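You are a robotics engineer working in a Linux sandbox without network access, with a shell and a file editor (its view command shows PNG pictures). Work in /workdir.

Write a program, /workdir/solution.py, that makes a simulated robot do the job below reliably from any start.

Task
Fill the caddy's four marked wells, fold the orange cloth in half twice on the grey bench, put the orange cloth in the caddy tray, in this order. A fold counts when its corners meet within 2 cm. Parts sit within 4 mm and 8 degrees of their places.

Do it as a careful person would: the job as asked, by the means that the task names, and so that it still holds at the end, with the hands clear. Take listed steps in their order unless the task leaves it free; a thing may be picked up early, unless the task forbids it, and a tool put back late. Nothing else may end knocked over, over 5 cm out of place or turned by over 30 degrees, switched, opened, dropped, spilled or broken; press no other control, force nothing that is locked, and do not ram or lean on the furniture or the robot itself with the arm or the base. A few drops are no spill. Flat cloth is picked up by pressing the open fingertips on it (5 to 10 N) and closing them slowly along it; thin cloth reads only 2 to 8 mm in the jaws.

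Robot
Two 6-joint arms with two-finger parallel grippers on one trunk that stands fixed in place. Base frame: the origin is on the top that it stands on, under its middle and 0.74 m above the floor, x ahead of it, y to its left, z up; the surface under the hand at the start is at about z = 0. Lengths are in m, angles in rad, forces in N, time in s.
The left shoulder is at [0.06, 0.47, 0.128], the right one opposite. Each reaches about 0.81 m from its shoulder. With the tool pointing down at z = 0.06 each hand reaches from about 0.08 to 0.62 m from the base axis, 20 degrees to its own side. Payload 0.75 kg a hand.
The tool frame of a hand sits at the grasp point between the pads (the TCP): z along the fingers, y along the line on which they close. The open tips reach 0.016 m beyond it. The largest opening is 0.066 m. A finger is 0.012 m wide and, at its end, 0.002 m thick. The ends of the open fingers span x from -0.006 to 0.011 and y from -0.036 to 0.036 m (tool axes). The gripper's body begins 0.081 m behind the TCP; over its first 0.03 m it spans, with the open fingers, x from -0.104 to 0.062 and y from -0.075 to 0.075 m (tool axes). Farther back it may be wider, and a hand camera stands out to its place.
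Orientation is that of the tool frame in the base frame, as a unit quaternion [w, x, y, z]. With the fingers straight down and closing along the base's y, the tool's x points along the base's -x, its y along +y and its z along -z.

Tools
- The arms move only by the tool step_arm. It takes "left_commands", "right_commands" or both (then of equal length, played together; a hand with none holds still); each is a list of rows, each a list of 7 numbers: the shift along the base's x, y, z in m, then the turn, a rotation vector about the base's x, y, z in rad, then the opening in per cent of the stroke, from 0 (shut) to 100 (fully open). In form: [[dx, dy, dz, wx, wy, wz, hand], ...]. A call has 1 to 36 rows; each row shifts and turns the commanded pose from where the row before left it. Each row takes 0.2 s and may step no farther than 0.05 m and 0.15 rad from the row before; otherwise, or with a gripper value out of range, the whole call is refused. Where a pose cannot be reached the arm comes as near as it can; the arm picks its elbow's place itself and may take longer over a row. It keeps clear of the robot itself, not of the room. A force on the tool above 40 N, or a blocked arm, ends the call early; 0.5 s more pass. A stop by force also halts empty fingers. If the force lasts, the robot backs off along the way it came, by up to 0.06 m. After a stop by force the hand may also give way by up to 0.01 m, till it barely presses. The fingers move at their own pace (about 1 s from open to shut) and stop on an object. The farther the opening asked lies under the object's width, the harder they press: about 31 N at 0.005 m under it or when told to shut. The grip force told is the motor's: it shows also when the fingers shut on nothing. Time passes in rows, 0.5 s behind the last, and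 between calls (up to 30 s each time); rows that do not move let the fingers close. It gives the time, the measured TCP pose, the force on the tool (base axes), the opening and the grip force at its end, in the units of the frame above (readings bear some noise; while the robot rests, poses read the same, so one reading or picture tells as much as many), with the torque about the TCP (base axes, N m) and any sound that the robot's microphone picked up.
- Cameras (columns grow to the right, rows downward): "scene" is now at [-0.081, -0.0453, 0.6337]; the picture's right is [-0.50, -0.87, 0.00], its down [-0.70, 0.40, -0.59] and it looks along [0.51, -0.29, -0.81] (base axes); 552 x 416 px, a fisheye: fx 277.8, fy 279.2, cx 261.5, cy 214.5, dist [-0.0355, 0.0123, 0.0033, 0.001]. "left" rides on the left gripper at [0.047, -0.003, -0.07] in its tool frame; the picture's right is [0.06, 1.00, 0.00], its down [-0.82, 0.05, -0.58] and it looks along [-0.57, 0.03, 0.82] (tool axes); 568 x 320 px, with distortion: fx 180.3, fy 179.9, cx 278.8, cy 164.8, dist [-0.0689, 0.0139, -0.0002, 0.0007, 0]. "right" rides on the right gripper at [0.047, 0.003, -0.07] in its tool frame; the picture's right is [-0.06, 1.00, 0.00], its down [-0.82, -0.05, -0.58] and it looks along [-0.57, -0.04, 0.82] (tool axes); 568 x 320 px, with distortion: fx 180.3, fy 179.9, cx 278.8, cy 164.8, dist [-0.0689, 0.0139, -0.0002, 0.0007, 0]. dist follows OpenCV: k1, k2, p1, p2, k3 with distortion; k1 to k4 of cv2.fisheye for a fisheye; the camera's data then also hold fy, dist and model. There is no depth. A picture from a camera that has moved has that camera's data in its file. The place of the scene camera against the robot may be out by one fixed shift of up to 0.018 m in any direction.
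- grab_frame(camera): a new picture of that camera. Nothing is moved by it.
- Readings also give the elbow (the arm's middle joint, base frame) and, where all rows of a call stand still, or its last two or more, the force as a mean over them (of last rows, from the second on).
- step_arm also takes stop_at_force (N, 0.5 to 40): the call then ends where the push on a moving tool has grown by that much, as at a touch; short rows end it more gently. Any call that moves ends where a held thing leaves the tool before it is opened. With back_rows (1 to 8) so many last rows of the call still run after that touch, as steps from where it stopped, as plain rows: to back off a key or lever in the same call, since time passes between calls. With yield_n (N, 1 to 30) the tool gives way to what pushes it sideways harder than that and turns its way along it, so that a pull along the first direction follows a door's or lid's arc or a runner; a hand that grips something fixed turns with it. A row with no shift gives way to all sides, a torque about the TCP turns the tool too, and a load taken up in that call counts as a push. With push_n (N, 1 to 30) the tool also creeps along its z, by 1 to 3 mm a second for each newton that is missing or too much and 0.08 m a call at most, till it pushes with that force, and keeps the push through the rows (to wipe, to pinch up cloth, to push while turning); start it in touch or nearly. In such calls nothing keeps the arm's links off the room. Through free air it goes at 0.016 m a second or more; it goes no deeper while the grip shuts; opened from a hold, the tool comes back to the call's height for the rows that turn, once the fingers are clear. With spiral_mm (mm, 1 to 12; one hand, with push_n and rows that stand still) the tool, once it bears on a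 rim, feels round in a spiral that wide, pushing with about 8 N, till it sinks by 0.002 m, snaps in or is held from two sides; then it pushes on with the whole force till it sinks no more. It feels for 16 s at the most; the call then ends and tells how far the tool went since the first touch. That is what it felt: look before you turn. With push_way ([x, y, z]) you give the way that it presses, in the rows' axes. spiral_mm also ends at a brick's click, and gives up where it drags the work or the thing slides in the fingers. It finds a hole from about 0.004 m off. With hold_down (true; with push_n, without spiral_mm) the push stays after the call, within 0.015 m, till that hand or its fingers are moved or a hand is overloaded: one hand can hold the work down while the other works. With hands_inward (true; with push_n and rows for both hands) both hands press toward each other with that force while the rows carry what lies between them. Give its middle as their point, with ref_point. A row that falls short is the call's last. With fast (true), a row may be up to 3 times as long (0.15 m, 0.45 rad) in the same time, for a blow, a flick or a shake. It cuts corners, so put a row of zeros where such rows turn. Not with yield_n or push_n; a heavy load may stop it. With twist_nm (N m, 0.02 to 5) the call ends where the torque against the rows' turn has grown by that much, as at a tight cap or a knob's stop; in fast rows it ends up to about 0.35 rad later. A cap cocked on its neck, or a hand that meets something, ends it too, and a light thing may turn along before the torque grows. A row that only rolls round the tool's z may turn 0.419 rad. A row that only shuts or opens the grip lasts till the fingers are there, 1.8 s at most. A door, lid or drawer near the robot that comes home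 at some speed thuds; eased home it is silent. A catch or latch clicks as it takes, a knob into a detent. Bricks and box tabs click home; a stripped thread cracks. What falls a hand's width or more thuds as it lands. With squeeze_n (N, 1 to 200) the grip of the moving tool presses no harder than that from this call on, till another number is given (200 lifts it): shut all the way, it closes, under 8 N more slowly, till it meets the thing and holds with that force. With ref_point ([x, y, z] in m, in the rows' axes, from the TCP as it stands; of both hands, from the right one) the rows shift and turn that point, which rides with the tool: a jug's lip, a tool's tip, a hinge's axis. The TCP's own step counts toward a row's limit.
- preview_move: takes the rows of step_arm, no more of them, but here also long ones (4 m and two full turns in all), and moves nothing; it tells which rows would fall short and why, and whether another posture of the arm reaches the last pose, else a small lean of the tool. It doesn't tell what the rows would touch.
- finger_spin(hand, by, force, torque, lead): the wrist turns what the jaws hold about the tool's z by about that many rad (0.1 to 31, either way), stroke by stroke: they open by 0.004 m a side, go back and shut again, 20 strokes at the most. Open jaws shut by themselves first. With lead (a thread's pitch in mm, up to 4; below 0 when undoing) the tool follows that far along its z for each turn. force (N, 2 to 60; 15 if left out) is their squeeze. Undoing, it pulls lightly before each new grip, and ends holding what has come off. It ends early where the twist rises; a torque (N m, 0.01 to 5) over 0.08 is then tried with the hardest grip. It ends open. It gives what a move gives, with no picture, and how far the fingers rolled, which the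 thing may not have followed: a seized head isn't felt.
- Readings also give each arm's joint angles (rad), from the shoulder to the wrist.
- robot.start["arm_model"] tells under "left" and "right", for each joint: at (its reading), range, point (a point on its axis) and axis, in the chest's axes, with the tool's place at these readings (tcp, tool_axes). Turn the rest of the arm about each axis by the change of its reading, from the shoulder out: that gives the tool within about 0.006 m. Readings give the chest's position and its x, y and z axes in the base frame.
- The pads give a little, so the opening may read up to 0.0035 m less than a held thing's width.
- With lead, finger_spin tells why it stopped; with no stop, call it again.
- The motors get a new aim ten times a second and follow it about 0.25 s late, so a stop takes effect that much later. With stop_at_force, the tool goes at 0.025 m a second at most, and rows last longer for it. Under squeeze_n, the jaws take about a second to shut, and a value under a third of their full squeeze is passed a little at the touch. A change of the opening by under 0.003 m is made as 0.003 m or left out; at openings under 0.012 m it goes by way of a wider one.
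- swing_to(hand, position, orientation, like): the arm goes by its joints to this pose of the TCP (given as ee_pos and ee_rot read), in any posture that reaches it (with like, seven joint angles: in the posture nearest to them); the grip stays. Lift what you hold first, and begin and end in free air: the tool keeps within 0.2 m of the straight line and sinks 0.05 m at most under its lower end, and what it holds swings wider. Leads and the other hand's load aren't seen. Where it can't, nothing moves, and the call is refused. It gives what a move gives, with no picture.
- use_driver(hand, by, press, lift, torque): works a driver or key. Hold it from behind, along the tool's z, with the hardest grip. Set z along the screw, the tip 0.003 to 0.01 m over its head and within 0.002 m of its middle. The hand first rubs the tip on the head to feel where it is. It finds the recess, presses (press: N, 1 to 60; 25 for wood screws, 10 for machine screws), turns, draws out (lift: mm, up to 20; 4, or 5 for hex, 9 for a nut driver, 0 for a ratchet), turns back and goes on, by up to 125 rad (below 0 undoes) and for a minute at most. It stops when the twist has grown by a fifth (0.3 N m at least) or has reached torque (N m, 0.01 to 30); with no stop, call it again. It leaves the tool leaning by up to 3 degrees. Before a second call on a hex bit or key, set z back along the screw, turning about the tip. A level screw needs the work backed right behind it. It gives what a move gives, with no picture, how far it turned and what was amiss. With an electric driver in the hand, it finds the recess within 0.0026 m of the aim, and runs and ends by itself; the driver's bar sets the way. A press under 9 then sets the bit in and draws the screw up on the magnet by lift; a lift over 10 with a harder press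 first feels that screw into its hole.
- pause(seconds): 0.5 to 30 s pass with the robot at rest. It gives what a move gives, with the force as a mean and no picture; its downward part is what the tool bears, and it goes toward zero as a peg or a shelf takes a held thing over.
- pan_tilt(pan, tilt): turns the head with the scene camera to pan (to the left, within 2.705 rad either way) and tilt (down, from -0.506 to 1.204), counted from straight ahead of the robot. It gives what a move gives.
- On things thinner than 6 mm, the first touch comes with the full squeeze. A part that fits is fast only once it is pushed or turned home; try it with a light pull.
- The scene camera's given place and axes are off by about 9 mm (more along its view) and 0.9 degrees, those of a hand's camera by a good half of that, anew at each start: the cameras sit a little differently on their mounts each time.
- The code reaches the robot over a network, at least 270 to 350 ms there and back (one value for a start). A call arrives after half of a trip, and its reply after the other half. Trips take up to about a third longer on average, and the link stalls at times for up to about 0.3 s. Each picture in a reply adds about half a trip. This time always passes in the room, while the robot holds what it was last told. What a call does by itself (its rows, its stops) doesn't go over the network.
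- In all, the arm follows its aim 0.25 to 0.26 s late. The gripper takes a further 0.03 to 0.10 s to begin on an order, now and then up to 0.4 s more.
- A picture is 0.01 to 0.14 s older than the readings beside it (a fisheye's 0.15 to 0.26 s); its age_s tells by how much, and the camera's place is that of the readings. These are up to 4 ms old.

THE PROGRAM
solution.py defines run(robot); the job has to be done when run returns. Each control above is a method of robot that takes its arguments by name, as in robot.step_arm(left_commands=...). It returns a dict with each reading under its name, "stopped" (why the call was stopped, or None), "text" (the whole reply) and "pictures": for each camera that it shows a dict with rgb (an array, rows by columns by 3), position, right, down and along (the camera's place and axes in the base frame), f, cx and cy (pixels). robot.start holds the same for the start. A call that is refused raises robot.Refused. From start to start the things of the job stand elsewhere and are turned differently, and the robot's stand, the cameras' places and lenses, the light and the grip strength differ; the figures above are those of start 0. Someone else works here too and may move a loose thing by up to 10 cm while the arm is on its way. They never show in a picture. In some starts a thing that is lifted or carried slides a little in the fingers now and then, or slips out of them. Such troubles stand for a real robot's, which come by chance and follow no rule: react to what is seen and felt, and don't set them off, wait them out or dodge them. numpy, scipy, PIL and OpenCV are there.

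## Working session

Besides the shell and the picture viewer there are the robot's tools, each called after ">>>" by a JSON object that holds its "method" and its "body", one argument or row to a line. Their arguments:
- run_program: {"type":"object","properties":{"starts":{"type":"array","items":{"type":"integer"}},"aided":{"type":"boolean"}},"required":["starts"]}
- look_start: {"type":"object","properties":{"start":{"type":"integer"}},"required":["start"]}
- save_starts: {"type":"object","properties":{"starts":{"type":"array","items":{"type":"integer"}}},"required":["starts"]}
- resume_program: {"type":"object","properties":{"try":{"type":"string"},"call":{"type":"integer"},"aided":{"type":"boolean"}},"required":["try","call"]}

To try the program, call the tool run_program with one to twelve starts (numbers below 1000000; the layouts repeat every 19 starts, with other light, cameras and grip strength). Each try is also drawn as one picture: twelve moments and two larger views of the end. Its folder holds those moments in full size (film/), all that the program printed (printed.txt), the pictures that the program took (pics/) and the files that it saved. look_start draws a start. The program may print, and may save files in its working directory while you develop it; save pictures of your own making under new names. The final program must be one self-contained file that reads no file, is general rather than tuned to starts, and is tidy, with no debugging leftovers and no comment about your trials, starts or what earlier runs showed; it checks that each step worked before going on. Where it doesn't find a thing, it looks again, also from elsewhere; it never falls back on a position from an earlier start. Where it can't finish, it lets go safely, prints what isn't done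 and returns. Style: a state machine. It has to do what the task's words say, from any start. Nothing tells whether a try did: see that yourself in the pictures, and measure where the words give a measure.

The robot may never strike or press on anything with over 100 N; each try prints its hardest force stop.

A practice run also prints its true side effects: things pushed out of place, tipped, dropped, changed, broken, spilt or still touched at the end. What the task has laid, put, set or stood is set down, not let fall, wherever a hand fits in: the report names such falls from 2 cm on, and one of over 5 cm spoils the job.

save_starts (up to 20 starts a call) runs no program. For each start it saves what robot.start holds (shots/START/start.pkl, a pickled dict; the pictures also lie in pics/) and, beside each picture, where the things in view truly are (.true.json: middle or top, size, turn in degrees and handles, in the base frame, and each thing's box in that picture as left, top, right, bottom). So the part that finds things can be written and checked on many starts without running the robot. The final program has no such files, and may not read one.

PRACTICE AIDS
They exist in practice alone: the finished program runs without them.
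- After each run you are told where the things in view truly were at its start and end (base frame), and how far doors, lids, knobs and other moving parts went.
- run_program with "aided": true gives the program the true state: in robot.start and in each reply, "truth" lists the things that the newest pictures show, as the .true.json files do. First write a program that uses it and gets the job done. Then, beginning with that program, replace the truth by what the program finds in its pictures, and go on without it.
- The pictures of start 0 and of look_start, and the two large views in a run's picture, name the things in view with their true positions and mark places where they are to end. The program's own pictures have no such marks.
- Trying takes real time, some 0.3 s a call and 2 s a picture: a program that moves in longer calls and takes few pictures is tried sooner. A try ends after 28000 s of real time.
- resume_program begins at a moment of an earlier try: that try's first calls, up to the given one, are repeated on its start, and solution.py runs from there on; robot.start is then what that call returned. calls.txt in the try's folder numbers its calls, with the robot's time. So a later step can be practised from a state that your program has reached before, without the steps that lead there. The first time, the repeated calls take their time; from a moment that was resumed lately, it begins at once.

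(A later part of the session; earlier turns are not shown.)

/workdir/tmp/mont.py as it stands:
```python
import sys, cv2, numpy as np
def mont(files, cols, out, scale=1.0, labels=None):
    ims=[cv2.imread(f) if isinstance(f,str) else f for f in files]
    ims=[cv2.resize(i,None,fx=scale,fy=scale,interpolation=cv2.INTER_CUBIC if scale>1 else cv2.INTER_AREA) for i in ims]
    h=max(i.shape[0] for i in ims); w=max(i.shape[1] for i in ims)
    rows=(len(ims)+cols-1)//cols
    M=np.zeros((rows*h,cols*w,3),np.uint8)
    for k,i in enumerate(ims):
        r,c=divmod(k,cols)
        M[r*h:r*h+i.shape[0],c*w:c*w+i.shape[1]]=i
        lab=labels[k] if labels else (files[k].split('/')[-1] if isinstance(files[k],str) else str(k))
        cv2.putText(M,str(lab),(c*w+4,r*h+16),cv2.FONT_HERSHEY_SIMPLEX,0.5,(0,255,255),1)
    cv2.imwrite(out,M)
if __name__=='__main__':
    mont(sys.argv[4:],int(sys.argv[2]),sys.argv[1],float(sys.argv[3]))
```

View /workdir/tmp/a.png

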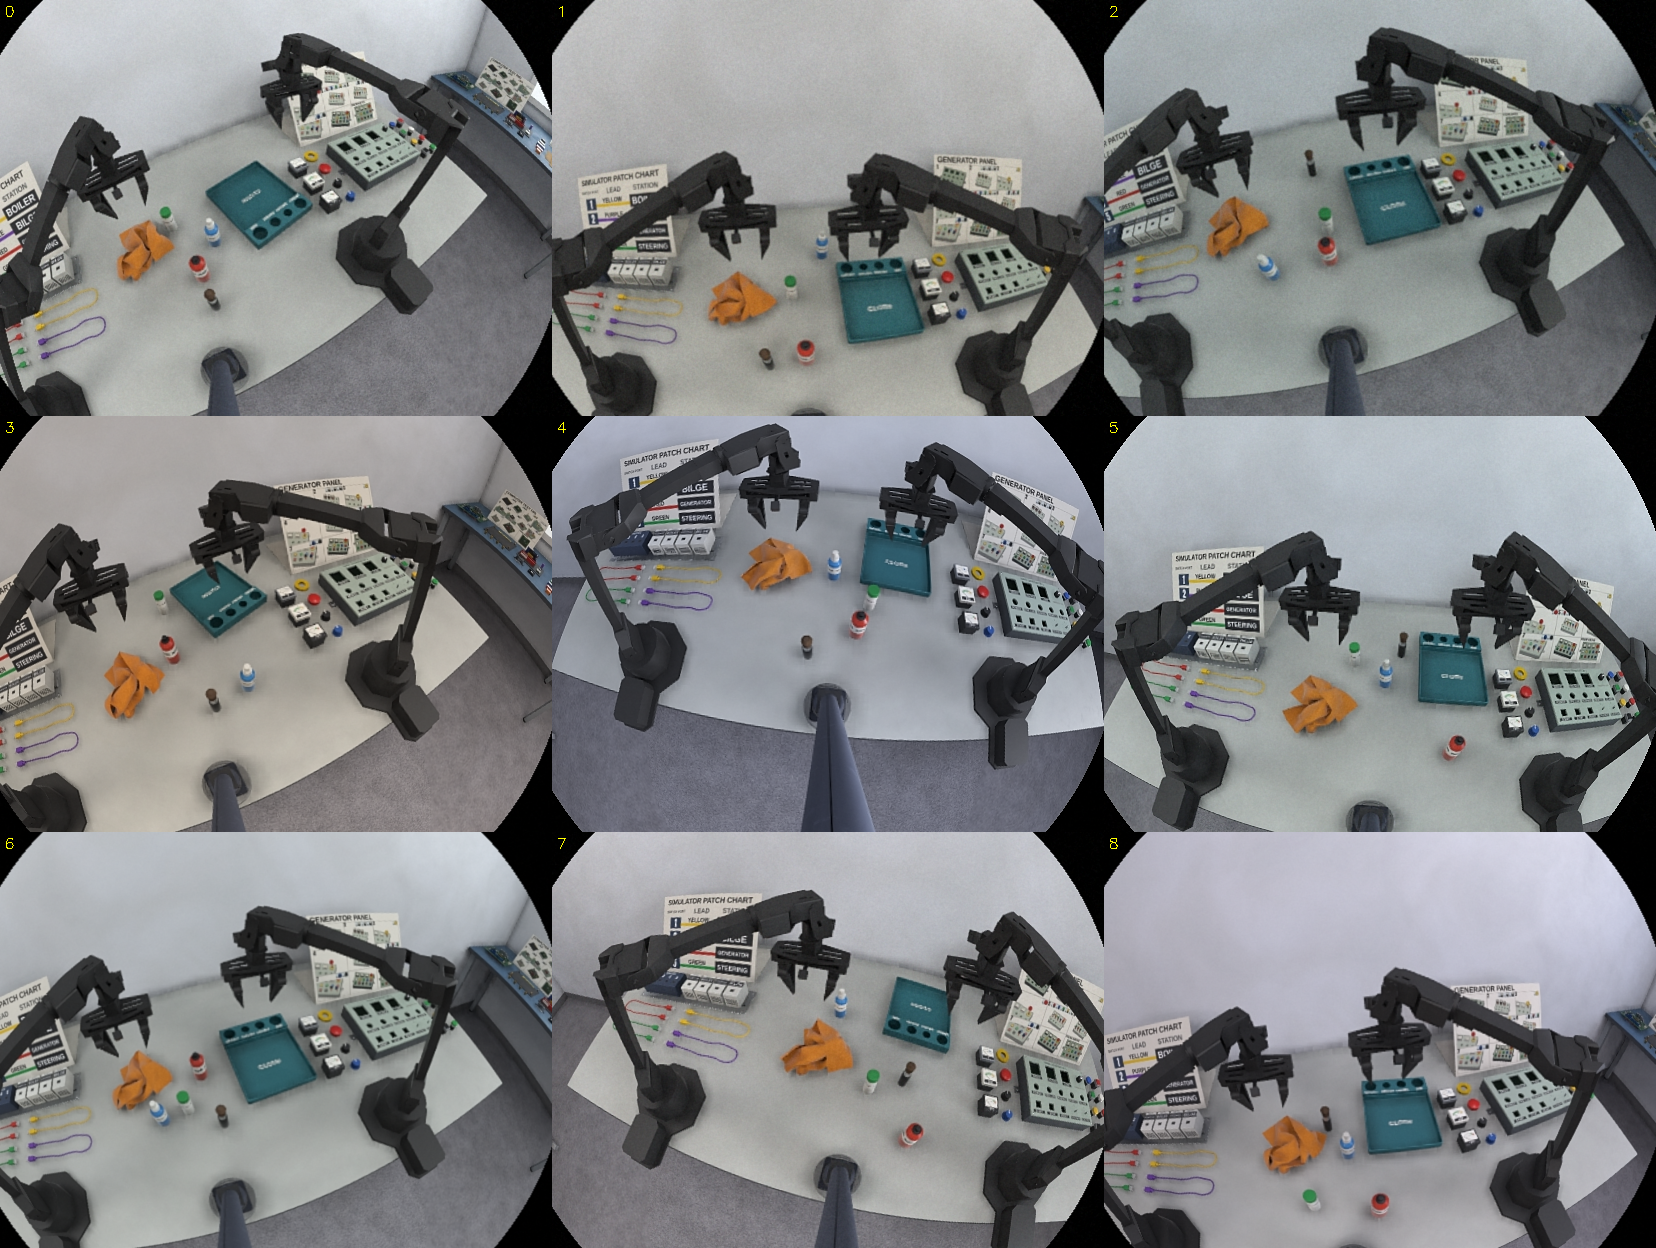

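View /workdir/tmp/b.png

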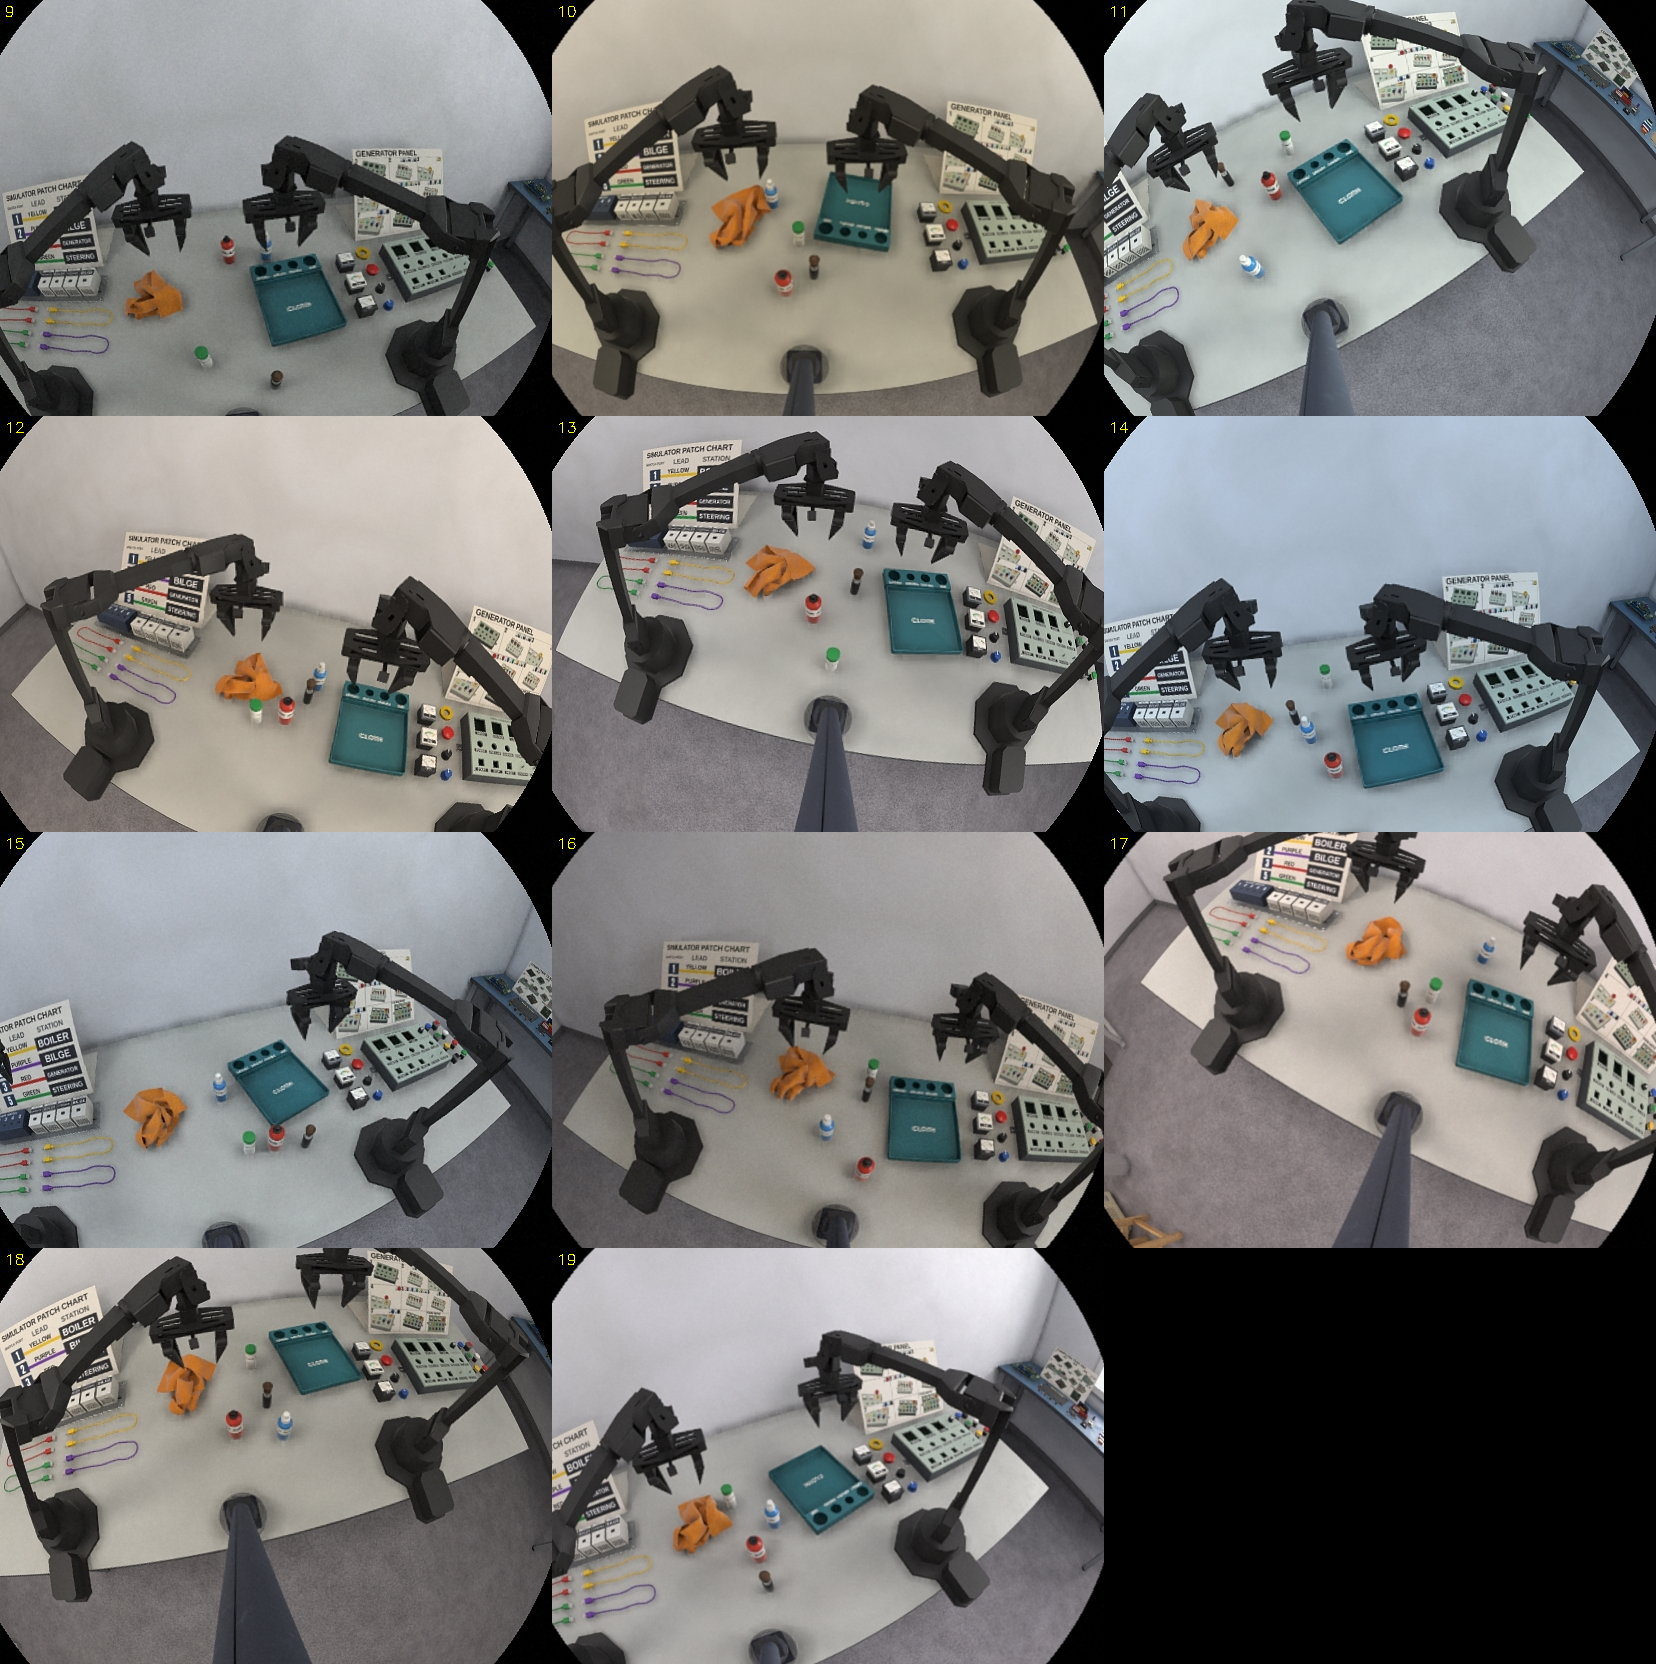

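```bash
cd /workdir; python3 -c "
import json,pickle
for i in range(15,20):
    th={}
    for c in ['scene','left','right']:
        for t in json.load(open(f'shots/{i}/pics/000_{c}.true.json'))['things']: th[t['name']]=t
    d=pickle.load(open(f'shots/{i}/start.pkl','rb'))
    print(i, 'L',d['left_ee_pos'],'R',d['right_ee_pos'],d['head pan, tilt'], d['pictures']['scene']['position'])
    for n,t in th.items():
        if any(k in n for k in ['caddy','bottle','brush','tube','can','bench']):
            print('   ',n,t.get('centre',t.get('top')),t['size'],t['yaw'])
        elif 'cloth' in n: print('   ',n,t['centre'],t['top_z'],t['lies_open'],t['own_corners'])
for i in range(20):
    th={}
    for c in ['scene','left','right']:
        for t in json.load(open(f'shots/{i}/pics/000_{c}.true.json'))['things']: th[t['name']]=t
    d=pickle.load(open(f'shots/{i}/start.pkl','rb'))
    p=d['pictures']
    print(i,th['grey bench']['top'], th.get('yellow patch lead',{}).get('corners'), th['grey panel meter']['centre'], p['scene']['f'],p['scene']['cx'],p['scene']['cy'],p['scene']['dist'],p['left']['f'],p['left']['rgb'].shape)
"
cat > solution.py <<'EOF'
import numpy as np, time
from scipy.spatial.transform import Rotation as R
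def run(robot):
    print([m for m in dir(robot) if not m.startswith('_')])
    st=robot.start
    T={t['name']:t for t in st['truth']} if isinstance(st['truth'],list) else st['truth']
    print(st['truth'])
    cmd={h:np.array(st[h+'_ee_pos']) for h in ('left','right')}
    def go(h,p,w=(0,0,0),g=100):
        d=np.array(p)-cmd[h]; w=np.array(w,float)
        n=int(max(1,np.ceil(np.linalg.norm(d)/0.04),np.ceil(np.linalg.norm(w)/0.14)))
        r=robot.step_arm(**{h+'_commands':[list(d/n)+list(w/n)+[g]]*n})
        cmd[h]=np.array(p,float)
        print(r['text']); print(list(r['pictures'].keys()))
        return r
    c=np.array(T['teal caddy']['centre'])
    go('right',[c[0]-0.08,c[1],0.2])
    go('right',[c[0]-0.12,c[1],0.12])
    r=robot.grab_frame(camera='right'); print(r['text'])
    go('right',[c[0]-0.1,c[1],0.10],(0,0.4,0))
    r=robot.grab_frame(camera='right')
    c=np.array(T['orange cloth']['centre'])
    go('left',[c[0]-0.03,c[1],0.14])
    r=robot.grab_frame(camera='left')
    r=robot.pan_tilt(pan=0,tilt=1.0); print(r['text'])
    r=robot.grab_frame(camera='scene'); print(r['text'])
    print(r.keys())
    r=robot.preview_move(left_commands=[[0.3,-0.3,0,0,0,0,100]]); print(r['text']); print({k:v for k,v in r.items() if k!='pictures'})
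EOF
```

```text
15 L [0.3962, 0.4707, 0.255] R [0.3185, -0.3152, 0.2605] [-0.344, 0.766] [-0.0617 -0.0352  0.6512]
    teal caddy [0.395, -0.271, 0.014] [0.2, 0.245, 0.028] -77.0
    small spray bottle [0.394, -0.099, 0.05] [0.034, 0.034, 0.1] 68.0
    lens brush [0.18, -0.262, 0.048] [0.025, 0.025, 0.095] 64.0
    swab tube [0.214, -0.124, 0.04] [0.03, 0.03, 0.08] 91.0
    air duster can [0.206, -0.189, 0.05] [0.037, 0.037, 0.1] 176.0
    orange cloth [0.371, 0.09, 0.018] 0.055 0.32 [[0.28, 0.131, 0.017], [0.322, 0.093, 0.001], [0.361, 0.042, 0.017], [0.425, 0.198, 0.001]]
    grey bench [0.341, -0.125, 0.0] [1.91, 0.78] -90.0
    caddy tray [0.368, -0.277, 0.004] [0.19, 0.18] -77.0
16 L [0.3247, 0.1372, 0.2124] R [0.3708, -0.189, 0.2128] [0.255, 0.812] [-0.062   0.0257  0.6467]
    teal caddy [0.321, -0.179, 0.014] [0.2, 0.245, 0.028] -85.0
    small spray bottle [0.227, 0.073, 0.05] [0.034, 0.034, 0.1] 87.0
    lens brush [0.358, -0.008, 0.048] [0.025, 0.025, 0.095] -159.0
    swab tube [0.427, -0.011, 0.04] [0.03, 0.03, 0.08] 175.0
    air duster can [0.141, -0.033, 0.05] [0.037, 0.037, 0.1] -3.0
    orange cloth [0.388, 0.184, 0.019] 0.053 0.29 [[0.3, 0.239, 0.022], [0.367, 0.189, 0.001], [0.359, 0.126, 0.012], [0.447, 0.275, 0.001]]
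    grey bench [0.341, -0.025, 0.0] [1.91, 0.78] -90.0
    caddy tray [0.294, -0.181, 0.004] [0.19, 0.18] -85.0
17 L [0.3503, 0.2273, 0.2453] R [0.329, -0.1278, 0.2407] [0.506, 1.201] [-0.1013  0.0325  0.6135]
    teal caddy [0.307, -0.144, 0.014] [0.2, 0.245, 0.028] -79.0
    small spray bottle [0.519, -0.038, 0.05] [0.034, 0.034, 0.1] -24.0
    lens brush [0.255, 0.113, 0.048] [0.025, 0.025, 0.095] 115.0
    swab tube [0.304, 0.053, 0.04] [0.03, 0.03, 0.08] -46.0
    air duster can [0.209, 0.048, 0.05] [0.037, 0.037, 0.1] 170.0
    orange cloth [0.393, 0.251, 0.02] 0.058 0.27 [[0.309, 0.291, 0.01], [0.362, 0.243, 0.001], [0.367, 0.22, 0.011], [0.486, 0.321, 0.001]]
    grey bench [0.341, 0.025, 0.0] [1.91, 0.78] -90.0
    caddy tray [0.28, -0.149, 0.004] [0.19, 0.18] -79.0
18 L [0.2875, 0.0182, 0.2113] R [0.3295, -0.2572, 0.2861] [-0.234, 1.201] [-0.0948 -0.0156  0.6135]
    teal caddy [0.418, -0.303, 0.014] [0.2, 0.245, 0.028] -83.0
    small spray bottle [0.182, -0.139, 0.05] [0.034, 0.034, 0.1] -121.0
    lens brush [0.274, -0.12, 0.048] [0.025, 0.025, 0.095] -148.0
    swab tube [0.417, -0.109, 0.04] [0.03, 0.03, 0.08] 39.0
    air duster can [0.213, -0.027, 0.05] [0.037, 0.037, 0.1] -125.0
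    orange cloth [0.394, 0.078, 0.018] 0.051 0.29 [[0.297, 0.093, 0.021], [0.359, 0.062, 0.003], [0.386, 0.014, 0.01], [0.4, 0.172, 0.001]]
    grey bench [0.341, -0.125, 0.0] [1.91, 0.78] -90.0
    caddy tray [0.39, -0.306, 0.004] [0.19, 0.18] -83.0
19 L [0.3495, 0.0441, 0.2123] R [0.3983, -0.3269, 0.2149] [-0.449, 0.819] [-0.0693 -0.0437  0.6459]
    teal caddy [0.366, -0.29, 0.014] [0.2, 0.245, 0.028] 100.0
    small spray bottle [0.309, -0.127, 0.05] [0.034, 0.034, 0.1] 103.0
    lens brush [0.147, -0.05, 0.048] [0.025, 0.025, 0.095] -56.0
    swab tube [0.412, -0.039, 0.04] [0.03, 0.03, 0.08] 85.0
    air duster can [0.234, -0.057, 0.05] [0.037, 0.037, 0.1] -129.0
    orange cloth [0.376, 0.066, 0.02] 0.059 0.26 [[0.321, 0.141, 0.009], [0.358, 0.075, 0.003], [0.33, 0.041, 0.01], [0.476, 0.121, 0.001]]
    grey bench [0.341, -0.125, 0.0] [1.91, 0.78] -90.0
    caddy tray [0.393, -0.285, 0.004] [0.19, 0.18] 100.0
0 [0.341, -0.125, 0.0] [[0.305, 0.443, 0.007], [0.309, 0.242, 0.002], [0.339, 0.24, 0.002], [0.347, 0.443, 0.007]] [0.406, -0.46, 0.021] 277.8 261.5 214.5 [-0.0355  0.0123  0.0033  0.001 ] 180.3 (320, 568, 3)
1 [0.341, -0.025, 0.0] [[0.305, 0.543, 0.007], [0.309, 0.342, 0.002], [0.339, 0.34, 0.002], [0.347, 0.543, 0.007]] [0.406, -0.36, 0.021] 277.8 261.5 214.5 [-0.0355  0.0123  0.0033  0.001 ] 180.3 (320, 568, 3)
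2 [0.341, -0.025, 0.0] [[0.305, 0.543, 0.007], [0.309, 0.342, 0.002], [0.339, 0.34, 0.002], [0.347, 0.543, 0.007]] [0.406, -0.36, 0.021] 277.8 261.5 214.5 [-0.0355  0.0123  0.0033  0.001 ] 180.3 (320, 568, 3)
3 [0.341, -0.025, 0.0] [[0.305, 0.543, 0.007], [0.309, 0.342, 0.002], [0.339, 0.34, 0.002], [0.347, 0.543, 0.007]] [0.406, -0.36, 0.021] 277.8 261.5 214.5 [-0.0355  0.0123  0.0033  0.001 ] 180.3 (320, 568, 3)
4 [0.341, -0.025, 0.0] [[0.305, 0.543, 0.007], [0.309, 0.342, 0.002], [0.339, 0.34, 0.002], [0.347, 0.543, 0.007]] [0.406, -0.36, 0.021] 277.8 261.5 214.5 [-0.0355  0.0123  0.0033  0.001 ] 180.3 (320, 568, 3)
5 [0.341, -0.025, 0.0] [[0.305, 0.543, 0.007], [0.309, 0.342, 0.002], [0.339, 0.34, 0.002], [0.347, 0.543, 0.007]] [0.406, -0.36, 0.021] 277.8 261.5 214.5 [-0.0355  0.0123  0.0033  0.001 ] 180.3 (320, 568, 3)
6 [0.341, -0.025, 0.0] [[0.305, 0.543, 0.007], [0.309, 0.342, 0.002], [0.339, 0.34, 0.002], [0.347, 0.543, 0.007]] [0.406, -0.36, 0.021] 277.8 261.5 214.5 [-0.0355  0.0123  0.0033  0.001 ] 180.3 (320, 568, 3)
7 [0.341, -0.025, 0.0] [[0.305, 0.543, 0.007], [0.309, 0.342, 0.002], [0.339, 0.34, 0.002], [0.347, 0.543, 0.007]] [0.406, -0.36, 0.021] 277.8 261.5 214.5 [-0.0355  0.0123  0.0033  0.001 ] 180.3 (320, 568, 3)
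8 [0.341, -0.025, 0.0] [[0.305, 0.543, 0.007], [0.309, 0.342, 0.002], [0.339, 0.34, 0.002], [0.347, 0.543, 0.007]] [0.406, -0.36, 0.021] 277.8 261.5 214.5 [-0.0355  0.0123  0.0033  0.001 ] 180.3 (320, 568, 3)
9 [0.341, -0.025, 0.0] [[0.305, 0.543, 0.007], [0.309, 0.342, 0.002], [0.339, 0.34, 0.002], [0.347, 0.543, 0.007]] [0.406, -0.36, 0.021] 277.8 261.5 214.5 [-0.0355  0.0123  0.0033  0.001 ] 180.3 (320, 568, 3)
10 [0.341, -0.025, 0.0] [[0.305, 0.543, 0.007], [0.309, 0.342, 0.002], [0.339, 0.34, 0.002], [0.347, 0.543, 0.007]] [0.406, -0.36, 0.021] 277.8 261.5 214.5 [-0.0355  0.0123  0.0033  0.001 ] 180.3 (320, 568, 3)
11 [0.341, -0.025, 0.0] [[0.305, 0.543, 0.007], [0.309, 0.342, 0.002], [0.339, 0.34, 0.002], [0.347, 0.543, 0.007]] [0.406, -0.36, 0.021] 277.8 261.5 214.5 [-0.0355  0.0123  0.0033  0.001 ] 180.3 (320, 568, 3)
12 [0.341, 0.025, 0.0] [[0.305, 0.593, 0.007], [0.309, 0.392, 0.002], [0.339, 0.39, 0.002], [0.347, 0.593, 0.007]] [0.406, -0.31, 0.021] 277.8 261.5 214.5 [-0.0355  0.0123  0.0033  0.001 ] 180.3 (320, 568, 3)
13 [0.341, -0.025, 0.0] [[0.305, 0.543, 0.007], [0.309, 0.342, 0.002], [0.339, 0.34, 0.002], [0.347, 0.543, 0.007]] [0.406, -0.36, 0.021] 277.8 261.5 214.5 [-0.0355  0.0123  0.0033  0.001 ] 180.3 (320, 568, 3)
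14 [0.341, 0.025, 0.0] [[0.305, 0.593, 0.007], [0.309, 0.392, 0.002], [0.339, 0.39, 0.002], [0.347, 0.593, 0.007]] [0.406, -0.31, 0.021] 277.8 261.5 214.5 [-0.0355  0.0123  0.0033  0.001 ] 180.3 (320, 568, 3)
Traceback (most recent call last):
  File "<string>", line 19, in <module>
    print(i,th['grey bench']['top'], th.get('yellow patch lead',{}).get('corners'), th['grey panel meter']['centre'], p['scene']['f'],p['scene']['cx'],p['scene']['cy'],p['scene']['dist'],p['left']['f'],p['left']['rgb'].shape)
                                                                                    ~~^^^^^^^^^^^^^^^^^^^^
KeyError: 'grey panel meter'
```

>>> {"method": "run_program", "body": {
  "starts": [0],
  "aided": true
}}

```text
start 0: the program ran to its end; ended at 10 s after 10 calls; force stops 0; side effects: none; picture: runs/003_start0/film.png
truly, at the start (base frame, m): teal caddy middle [0.366, -0.29, 0.014], turned 100.0 degrees; small spray bottle middle [0.309, -0.127, 0.05], turned 103.0 degrees; lens brush middle [0.147, -0.05, 0.048], turned -56.0 degrees; swab tube middle [0.412, -0.039, 0.04], turned 85.0 degrees; air duster can middle [0.234, -0.057, 0.05], turned -129.0 degrees; orange cloth middle [0.376, 0.066, 0.02], its own corners [[0.321, 0.141, 0.009], [0.358, 0.075, 0.003], [0.33, 0.041, 0.01], [0.476, 0.121, 0.001]], 26% lying open; grey bench top [0.341, -0.125, 0.0], turned -90.0 degrees; caddy tray top [0.393, -0.285, 0.004], turned 100.0 degrees; grey panel meter middle [0.406, -0.46, 0.021], turned -90.0 degrees; white panel meter middle [0.326, -0.46, 0.021], turned -90.0 degrees; black panel meter middle [0.246, -0.46, 0.021], turned -90.0 degrees; red mushroom head middle [0.364, -0.538, 0.013], turned -90.0 degrees;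 black pointer knob middle [0.298, -0.538, 0.01], turned -90.0 degrees; yellow stop collar middle [0.441, -0.543, 0.005], turned -90.0 degrees; blue pointer knob middle [0.237, -0.538, 0.01], turned -90.0 degrees; yellow patch lead middle [0.326, 0.334, 0.003]
truly, at the end (base frame, m): teal caddy middle [0.366, -0.29, 0.014], turned 100.0 degrees; small spray bottle middle [0.309, -0.127, 0.05], turned 103.0 degrees; lens brush middle [0.147, -0.05, 0.048], turned -56.0 degrees; swab tube middle [0.412, -0.039, 0.04], turned 85.0 degrees; air duster can middle [0.234, -0.057, 0.05], turned -129.0 degrees; orange cloth middle [0.376, 0.066, 0.02], its own corners [[0.321, 0.141, 0.009], [0.358, 0.075, 0.003], [0.33, 0.041, 0.01], [0.476, 0.121, 0.001]], 26% lying open; grey bench top [0.341, -0.125, 0.0], turned -90.0 degrees; caddy tray top [0.393, -0.285, 0.004], turned 100.0 degrees; black panel meter middle [0.246, -0.46, 0.021], turned -90.0 degrees; white panel meter middle [0.326, -0.46, 0.021], turned -90.0 degrees; grey panel meter middle [0.406, -0.46, 0.021], turned -90.0 degrees; blue pointer knob middle [0.237, -0.538, 0.01], turned -90.0 degrees; black pointer knob middle [0.298, -0.538, 0.01], turned -90.0 degrees; red mushroom head middle [0.364, -0.538, 0.013], turned -90.0 degrees; yellow patch lead middle [0.326, 0.334, 0.003]; purple patch lead middle [0.238, 0.334, 0.003]
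 clear posture reaches the last pose from here)', 'truth': [{'name': 'teal caddy', 'centre': [0.366, -0.29, 0.014], 'size': [0.2, 0.245, 0.028], 'yaw': 100.0, 'tilt': 0, 'foot_top_z': [0.0, 0.028]}, {'name': 'small spray bottle', 'centre': [0.309, -0.127, 0.05], 'size': [0.034, 0.034, 0.1], 'yaw': 103.0, 'tilt': 0, 'foot_top_z': [0.0, 0.1]}, {'name': 'lens brush', 'centre': [0.147, -0.05, 0.048], 'size': [0.025, 0.025, 0.095], 'yaw': -56.0, 'tilt': 0, 'foot_top_z': [0.0, 0.095]}, {'name': 'swab tube', 'centre': [0.412, -0.039, 0.04], 'size': [0.03, 0.03, 0.08], 'yaw': 85.0, 'tilt': 0, 'foot_top_z': [0.0, 0.08]}, {'name': 'air duster can', 'centre': [0.234, -0.057, 0.05], 'size': [0.037, 0.037, 0.1], 'yaw': -129.0, 'tilt': 0, 'foot_top_z': [0.0, 0.1]}, {'name': 'orange cloth', 'centre': [0.376, 0.066, 0.02], 'corners': [[0.321, 0.141, 0.009], [0.349, -0.022, 0.001], [0.472, 0.026, 0.007], [0.476, 0.121, 0.001]], 'top_z': 0.059, 'own_corners': [[0.321, 0.141, 0.009], [0.358, 0.075, 0.003], [0.33, 0.041, 0.01], [0.476, 0.121, 0.001]], 'lies_open': 0.26}, {'name': 'grey bench', 'top': [0.341, -0.125, 0.0], 'size': [1.91, 0.78], 'yaw': -90.0}, {'name': 'caddy tray', 'top': [0.393, -0.285, 0.004], 'size': [0.19, 0.18], 'yaw': 100.0}, {'name': 'black panel meter', 'centre': [0.246, -0.46, 0.021], 'size': [0.048, 0.048, 0.041], 'yaw': -90.0, 'tilt': 0, 'foot_top_z': [0.0, 0.041]}, {'name': 'white panel meter', 'centre': [0.326, -0.46, 0.021], 'size': [0.048, 0.048, 0.041], 'yaw': -90.0, 'tilt': 0, 'foot_top_z': [0.0, 0.041]}, {'name': 'grey panel meter', 'centre': [0.406, -0.46, 0.021], 'size': [0.048, 0.048, 0.041], 'yaw': -90.0, 'tilt': 0, 'foot_top_z': [0.0, 0.041]}, {'name': 'blue pointer knob', 'centre': [0.237, -0.538, 0.01], 'size': [0.03, 0.03, 0.019], 'yaw': -90.0, 'tilt':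 0, 'foot_top_z': [0.0, 0.019]}, {'name': 'black pointer knob', 'centre': [0.298, -0.538, 0.01], 'size': [0.03, 0.03, 0.019], 'yaw': -90.0, 'tilt': 0, 'foot_top_z': [0.0, 0.019]}, {'name': 'red mushroom head', 'centre': [0.364, -0.538, 0.013], 'size': [0.04, 0.04, 0.026], 'yaw': -90.0, 'tilt': 0, 'foot_top_z': [0.0, 0.026]}, {'name': 'yellow patch lead', 'centre': [0.326, 0.334, 0.003], 'corners': [[0.305, 0.443, 0.007], [0.309, 0.242, 0.002], [0.339, 0.24, 0.002], [0.347, 0.443, 0.007]], 'top_z': 0.007}, {'name': 'purple patch lead', 'centre': [0.238, 0.334, 0.003], 'corners': [[0.217, 0.443, 0.007], [0.221, 0.242, 0.002], [0.251, 0.24, 0.002], [0.259, 0.443, 0.007]], 'top_z': 0.007}]}
```

```bash
cd /workdir; ls -R runs/003_start0; cat runs/003_start0/calls.txt; cut -c1-600 runs/003_start0/printed.txt | head -120
```

```text
runs/003_start0:
calls.txt
film
film.png
pics
printed.txt
solution.py

runs/003_start0/film:
00_0s.png
01_0s.png
02_5s.png
03_5s.png
04_5s.png
05_5s.png
06_9s.png
07_9s.png
08_9s.png
09_9s.png
10_10s.png
11_10s.png

runs/003_start0/pics:
000_left.json
000_left.png
000_right.json
000_right.png
000_scene.json
000_scene.png
003_right.json
003_right.png
005_right.json
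005_right.png
008_left.json
008_left.png
010_scene.json
010_scene.png
1 1.5 s step_arm
2 2.9 s step_arm
3 3.2 s grab_frame
4 4.8 s step_arm
5 5.1 s grab_frame
6 6.7 s step_arm
7 7.0 s grab_frame
8 8.7 s pan_tilt
9 9.1 s grab_frame
10 9.5 s preview_move
['Refused', 'start']
[{'name': 'teal caddy', 'centre': [0.366, -0.29, 0.014], 'size': [0.2, 0.245, 0.028], 'yaw': 100.0, 'tilt': 0, 'foot_top_z': [0.0, 0.028]}, {'name': 'small spray bottle', 'centre': [0.309, -0.127, 0.05], 'size': [0.034, 0.034, 0.1], 'yaw': 103.0, 'tilt': 0, 'foot_top_z': [0.0, 0.1]}, {'name': 'lens brush', 'centre': [0.147, -0.05, 0.048], 'size': [0.025, 0.025, 0.095], 'yaw': -56.0, 'tilt': 0, 'foot_top_z': [0.0, 0.095]}, {'name': 'swab tube', 'centre': [0.412, -0.039, 0.04], 'size': [0.03, 0.03, 0.08], 'yaw': 85.0, 'tilt': 0, 'foot_top_z': [0.0, 0.08]}, {'name': 'air duster can', 'centre': [0
t: 1.5
left_ee_pos: [0.3506, 0.0282, 0.215]
left_ee_rot: [-0.004, 0.003, 1.0, 0.007]
left_wrist_force: [-0.5, 1.6, 0.4]
left_ft_torque: [0.2, 0.11, 0.03]
left_finger_gap: 0.066
left_finger_force: 0.0
left_joint angles: [0.99, 0.813, 0.0, 0.332, 0.0, 2.012, 0.983]
left_elbow: [0.2022, 0.254, 0.2911]
right_ee_pos: [0.2867, -0.2903, 0.2]
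right_ee_rot: [-0.009, -0.001, 1.0, -0.008]
right_wrist_force: [7.4, 5.9, 3.0]
right_ft_torque: [-0.2, 0.13, 0.06]
right_finger_gap: 0.066
right_finger_force: 0.1
right_joint angles: [0.672, -0.209, 0.0, 1.894, -0.002, 1.48, 0.668]
right_elbow: [0.0569, -0.4722, 0.4339]
right joints allow a turn about the tool's z of: [2.269, -3.665]
chest position: [0.0, 0.0001, 0.1281]
chest axes: [[1.0, 0.0, 0.0], [0.0, 1.0, 0.0], [0.0, 0.0, 1.0]]
head pan, tilt: [-0.52, 0.946]
[]
t: 2.9
left_ee_pos: [0.3507, 0.0281, 0.2149]
left_ee_rot: [-0.004, 0.003, 1.0, 0.007]
left_wrist_force: [-1.0, 1.4, 1.0]
left_ft_torque: [0.18, 0.1, 0.04]
left_finger_gap: 0.066
left_finger_force: 0.0
left_joint angles: [0.99, 0.813, 0.0, 0.332, 0.0, 2.012, 0.983]
left_elbow: [0.2022, 0.254, 0.2911]
right_ee_pos: [0.2464, -0.2907, 0.1211]
right_ee_rot: [-0.008, 0.0, 1.0, -0.009]
right_wrist_force: [6.9, 5.9, 1.1]
right_ft_torque: [-0.16, 0.12, 0.04]
right_finger_gap: 0.066
right_finger_force: 0.2
right_joint angles: [0.768, -0.244, 0.0, 2.201, -0.002, 1.208, 0.766]
right_elbow: [0.0492, -0.4798, 0.4341]
right joints allow a turn about the tool's z of: [2.269, -3.84]
chest position: [0.0, 0.0001, 0.1281]
chest axes: [[1.0, 0.0, 0.0], [0.0, 1.0, 0.0], [0.0, 0.0, 1.0]]
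head pan, tilt: [-0.52, 0.946]
[]
taken
t: 4.8
left_ee_pos: [0.3507, 0.0281, 0.2147]
left_ee_rot: [-0.004, 0.003, 1.0, 0.007]
left_wrist_force: [-1.2, 1.7, 0.6]
left_ft_torque: [0.15, 0.07, -0.03]
left_finger_gap: 0.066
left_finger_force: 0.1
left_joint angles: [0.99, 0.813, 0.0, 0.332, 0.0, 2.012, 0.983]
left_elbow: [0.2022, 0.254, 0.2911]
right_ee_pos: [0.2644, -0.2922, 0.1006]
right_ee_rot: [-0.198, 0.0, 0.98, -0.006]
right_wrist_force: [-6.2, -3.1, -1.5]
right_ft_torque: [0.04, -0.21, 0.01]
right_finger_gap: 0.066
right_finger_force: 0.0
right_joint angles: [0.569, 0.033, 0.0, 2.026, 0.202, 1.429, 0.503]
right_elbow: [0.119, -0.4319, 0.426]
right joints allow a turn about the tool's z of: [2.443, -3.491]
chest position: [0.0, 0.0001, 0.1281]
chest axes: [[1.0, 0.0, 0.0], [0.0, 1.0, 0.0], [0.0, 0.0, 1.0]]
head pan, tilt: [-0.52, 0.946]
[]
t: 6.7
left_ee_pos: [0.3442, 0.0656, 0.1335]
left_ee_rot: [-0.01, 0.003, 1.0, 0.014]
left_wrist_force: [10.6, -15.2, 2.1]
left_ft_torque: [0.17, 0.16, 0.02]
left_finger_gap: 0.066
left_finger_force: 0.2
left_joint angles: [0.958, 0.527, 0.0, 1.124, 0.002, 1.525, 0.951]
left_elbow: [0.177, 0.304, 0.357]
right_ee_pos: [0.2646, -0.2917, 0.101]
right_ee_rot: [-0.199, 0.0, 0.98, -0.005]
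right_wrist_force: [-5.8, -3.2, -0.7]
right_ft_torque: [0.08, -0.25, 0.01]
right_finger_gap: 0.066
right_finger_force: 0.0
right_joint angles: [0.569, 0.035, 0.0, 2.025, 0.204, 1.433, 0.503]
right_elbow: [0.119, -0.4319, 0.426]
left joints allow a turn about the tool's z of: [4.014, -2.094]
chest position: [0.0, 0.0001, 0.1281]
chest axes: [[1.0, 0.0, 0.0], [0.0, 1.0, 0.0], [0.0, 0.0, 1.0]]
head pan, tilt: [-0.52, 0.946]
[]
t: 8.7
left_ee_pos: [0.3441, 0.0659, 0.1336]
left_ee_rot: [-0.01, 0.003, 1.0, 0.014]
left_wrist_force: [9.2, -13.2, 1.5]
left_ft_torque: [0.24, 0.18, 0.01]
left_finger_gap: 0.066
left_finger_force: 0.0
left_joint angles: [0.956, 0.525, 0.0, 1.129, 0.002, 1.522, 0.951]
left_elbow: [0.1761, 0.3049, 0.3582]
right_ee_pos: [0.2649, -0.2915, 0.1009]
right_ee_rot: [-0.199, 0.0, 0.98, -0.005]
right_wrist_force: [-5.7, -2.8, -0.5]
right_ft_torque: [0.05, -0.24, 0.01]
right_finger_gap: 0.066
right_finger_force: 0.1
right_joint angles: [0.569, 0.037, 0.0, 2.023, 0.204, 1.433, 0.503]
right_elbow: [0.119, -0.4319, 0.426]
chest position: [0.0, 0.0001, 0.1281]
chest axes: [[1.0, 0.0, 0.0], [0.0, 1.0, 0.0], [0.0, 0.0, 1.0]]
head pan, tilt: [0.0, 0.998]
taken
dict_keys(['stopped', 'text', 'taken', 'truth', 'pictures'])
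left hand would fall short: row 1 (row 1: the arm is stretched; short by 0.353 m and 0.0 rad; no clear posture reaches the last pose from here)
{'stopped': None, 'text': 'left hand would fall short: row 1 (row 1: the arm is stretched; short by 0.353 m and 0.0 rad; no clear posture reaches the last pose from here)', 'left hand would fall short': 'row 1 (row 1: the arm is stretched; short by 0.353 m and 0.0 rad; no clear posture reaches the last pose from here)', 'truth': [{'name': 'teal caddy', 'centre': [0.366, -0.29, 0.014], 'size': [0.2, 0.245, 0.028], 'yaw': 100.0, 'tilt': 0, 'foot_top_z': [0.0, 0.028]}, {'name': 'small spray bottle', 'centre': [0.309, -0.127, 0.05], 'size': [0.034, 0.034, 0.1], 'yaw': 103.0, 'tilt': 0, 'foot_top_z
```

View /workdir/runs/003_start0/film.png

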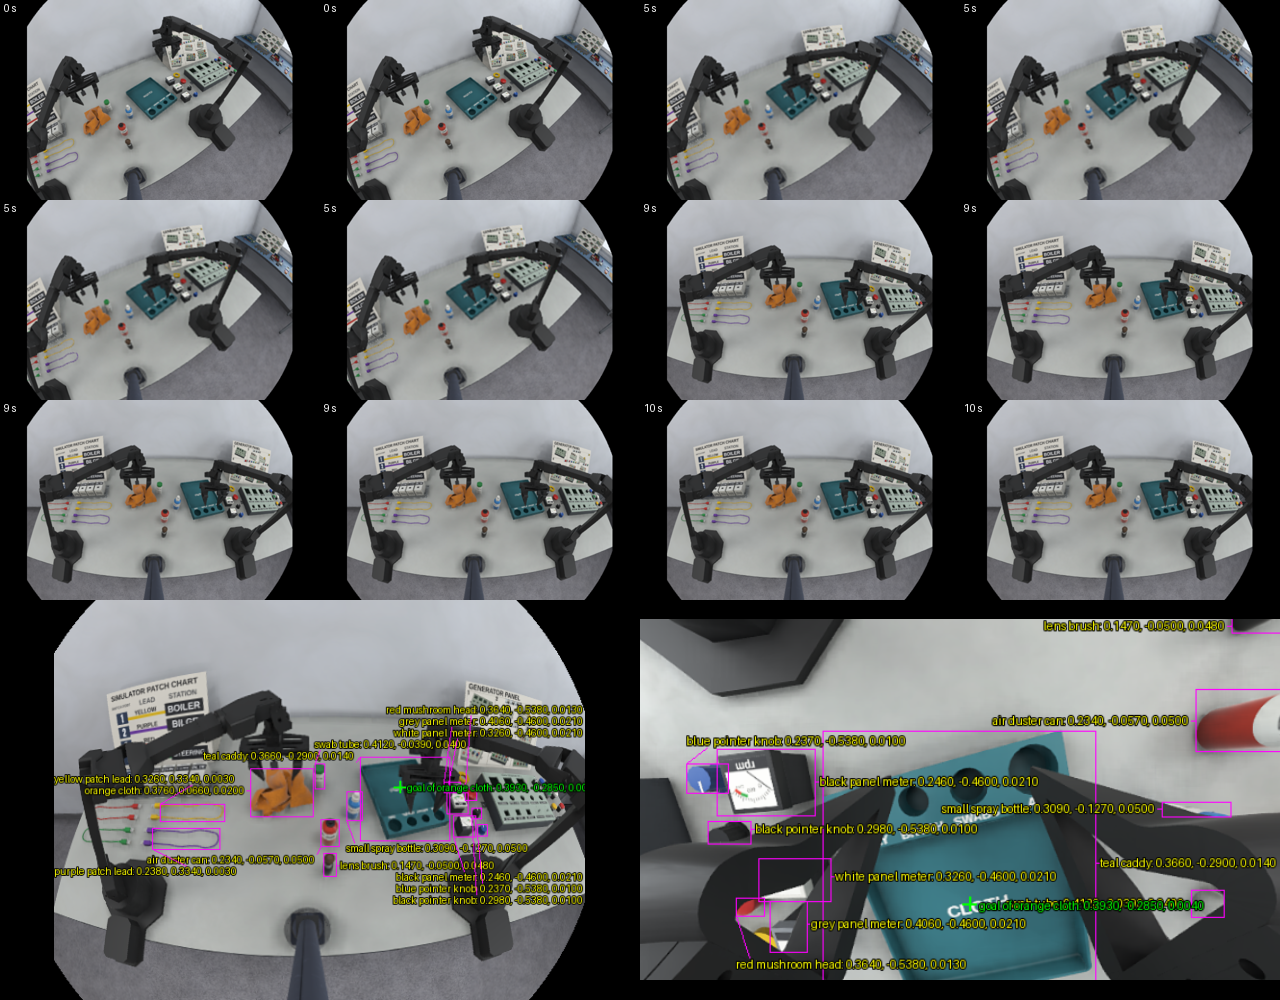

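```bash
cd /workdir; python3 tmp/mont.py tmp/a.png 1 2.2 runs/003_start0/pics/003_right.png runs/003_start0/pics/008_left.png; python3 tmp/mont.py tmp/b.png 1 2.5 runs/003_start0/pics/010_scene.png; cat runs/003_start0/pics/003_right.json
```

```text
{"position": [0.1997, -0.2874, 0.1919], "right": [0.0591, 0.9981, -0.0155], "down": [0.8246, -0.04, 0.5642], "along": [0.5626, -0.0462, -0.8255], "f": 180.3, "cx": 278.8, "cy": 164.8, "fy": 179.9, "dist": [-0.0689, 0.0139, -0.0002, 0.0007, 0], "model": "radial", "age_s": 0.112}
```

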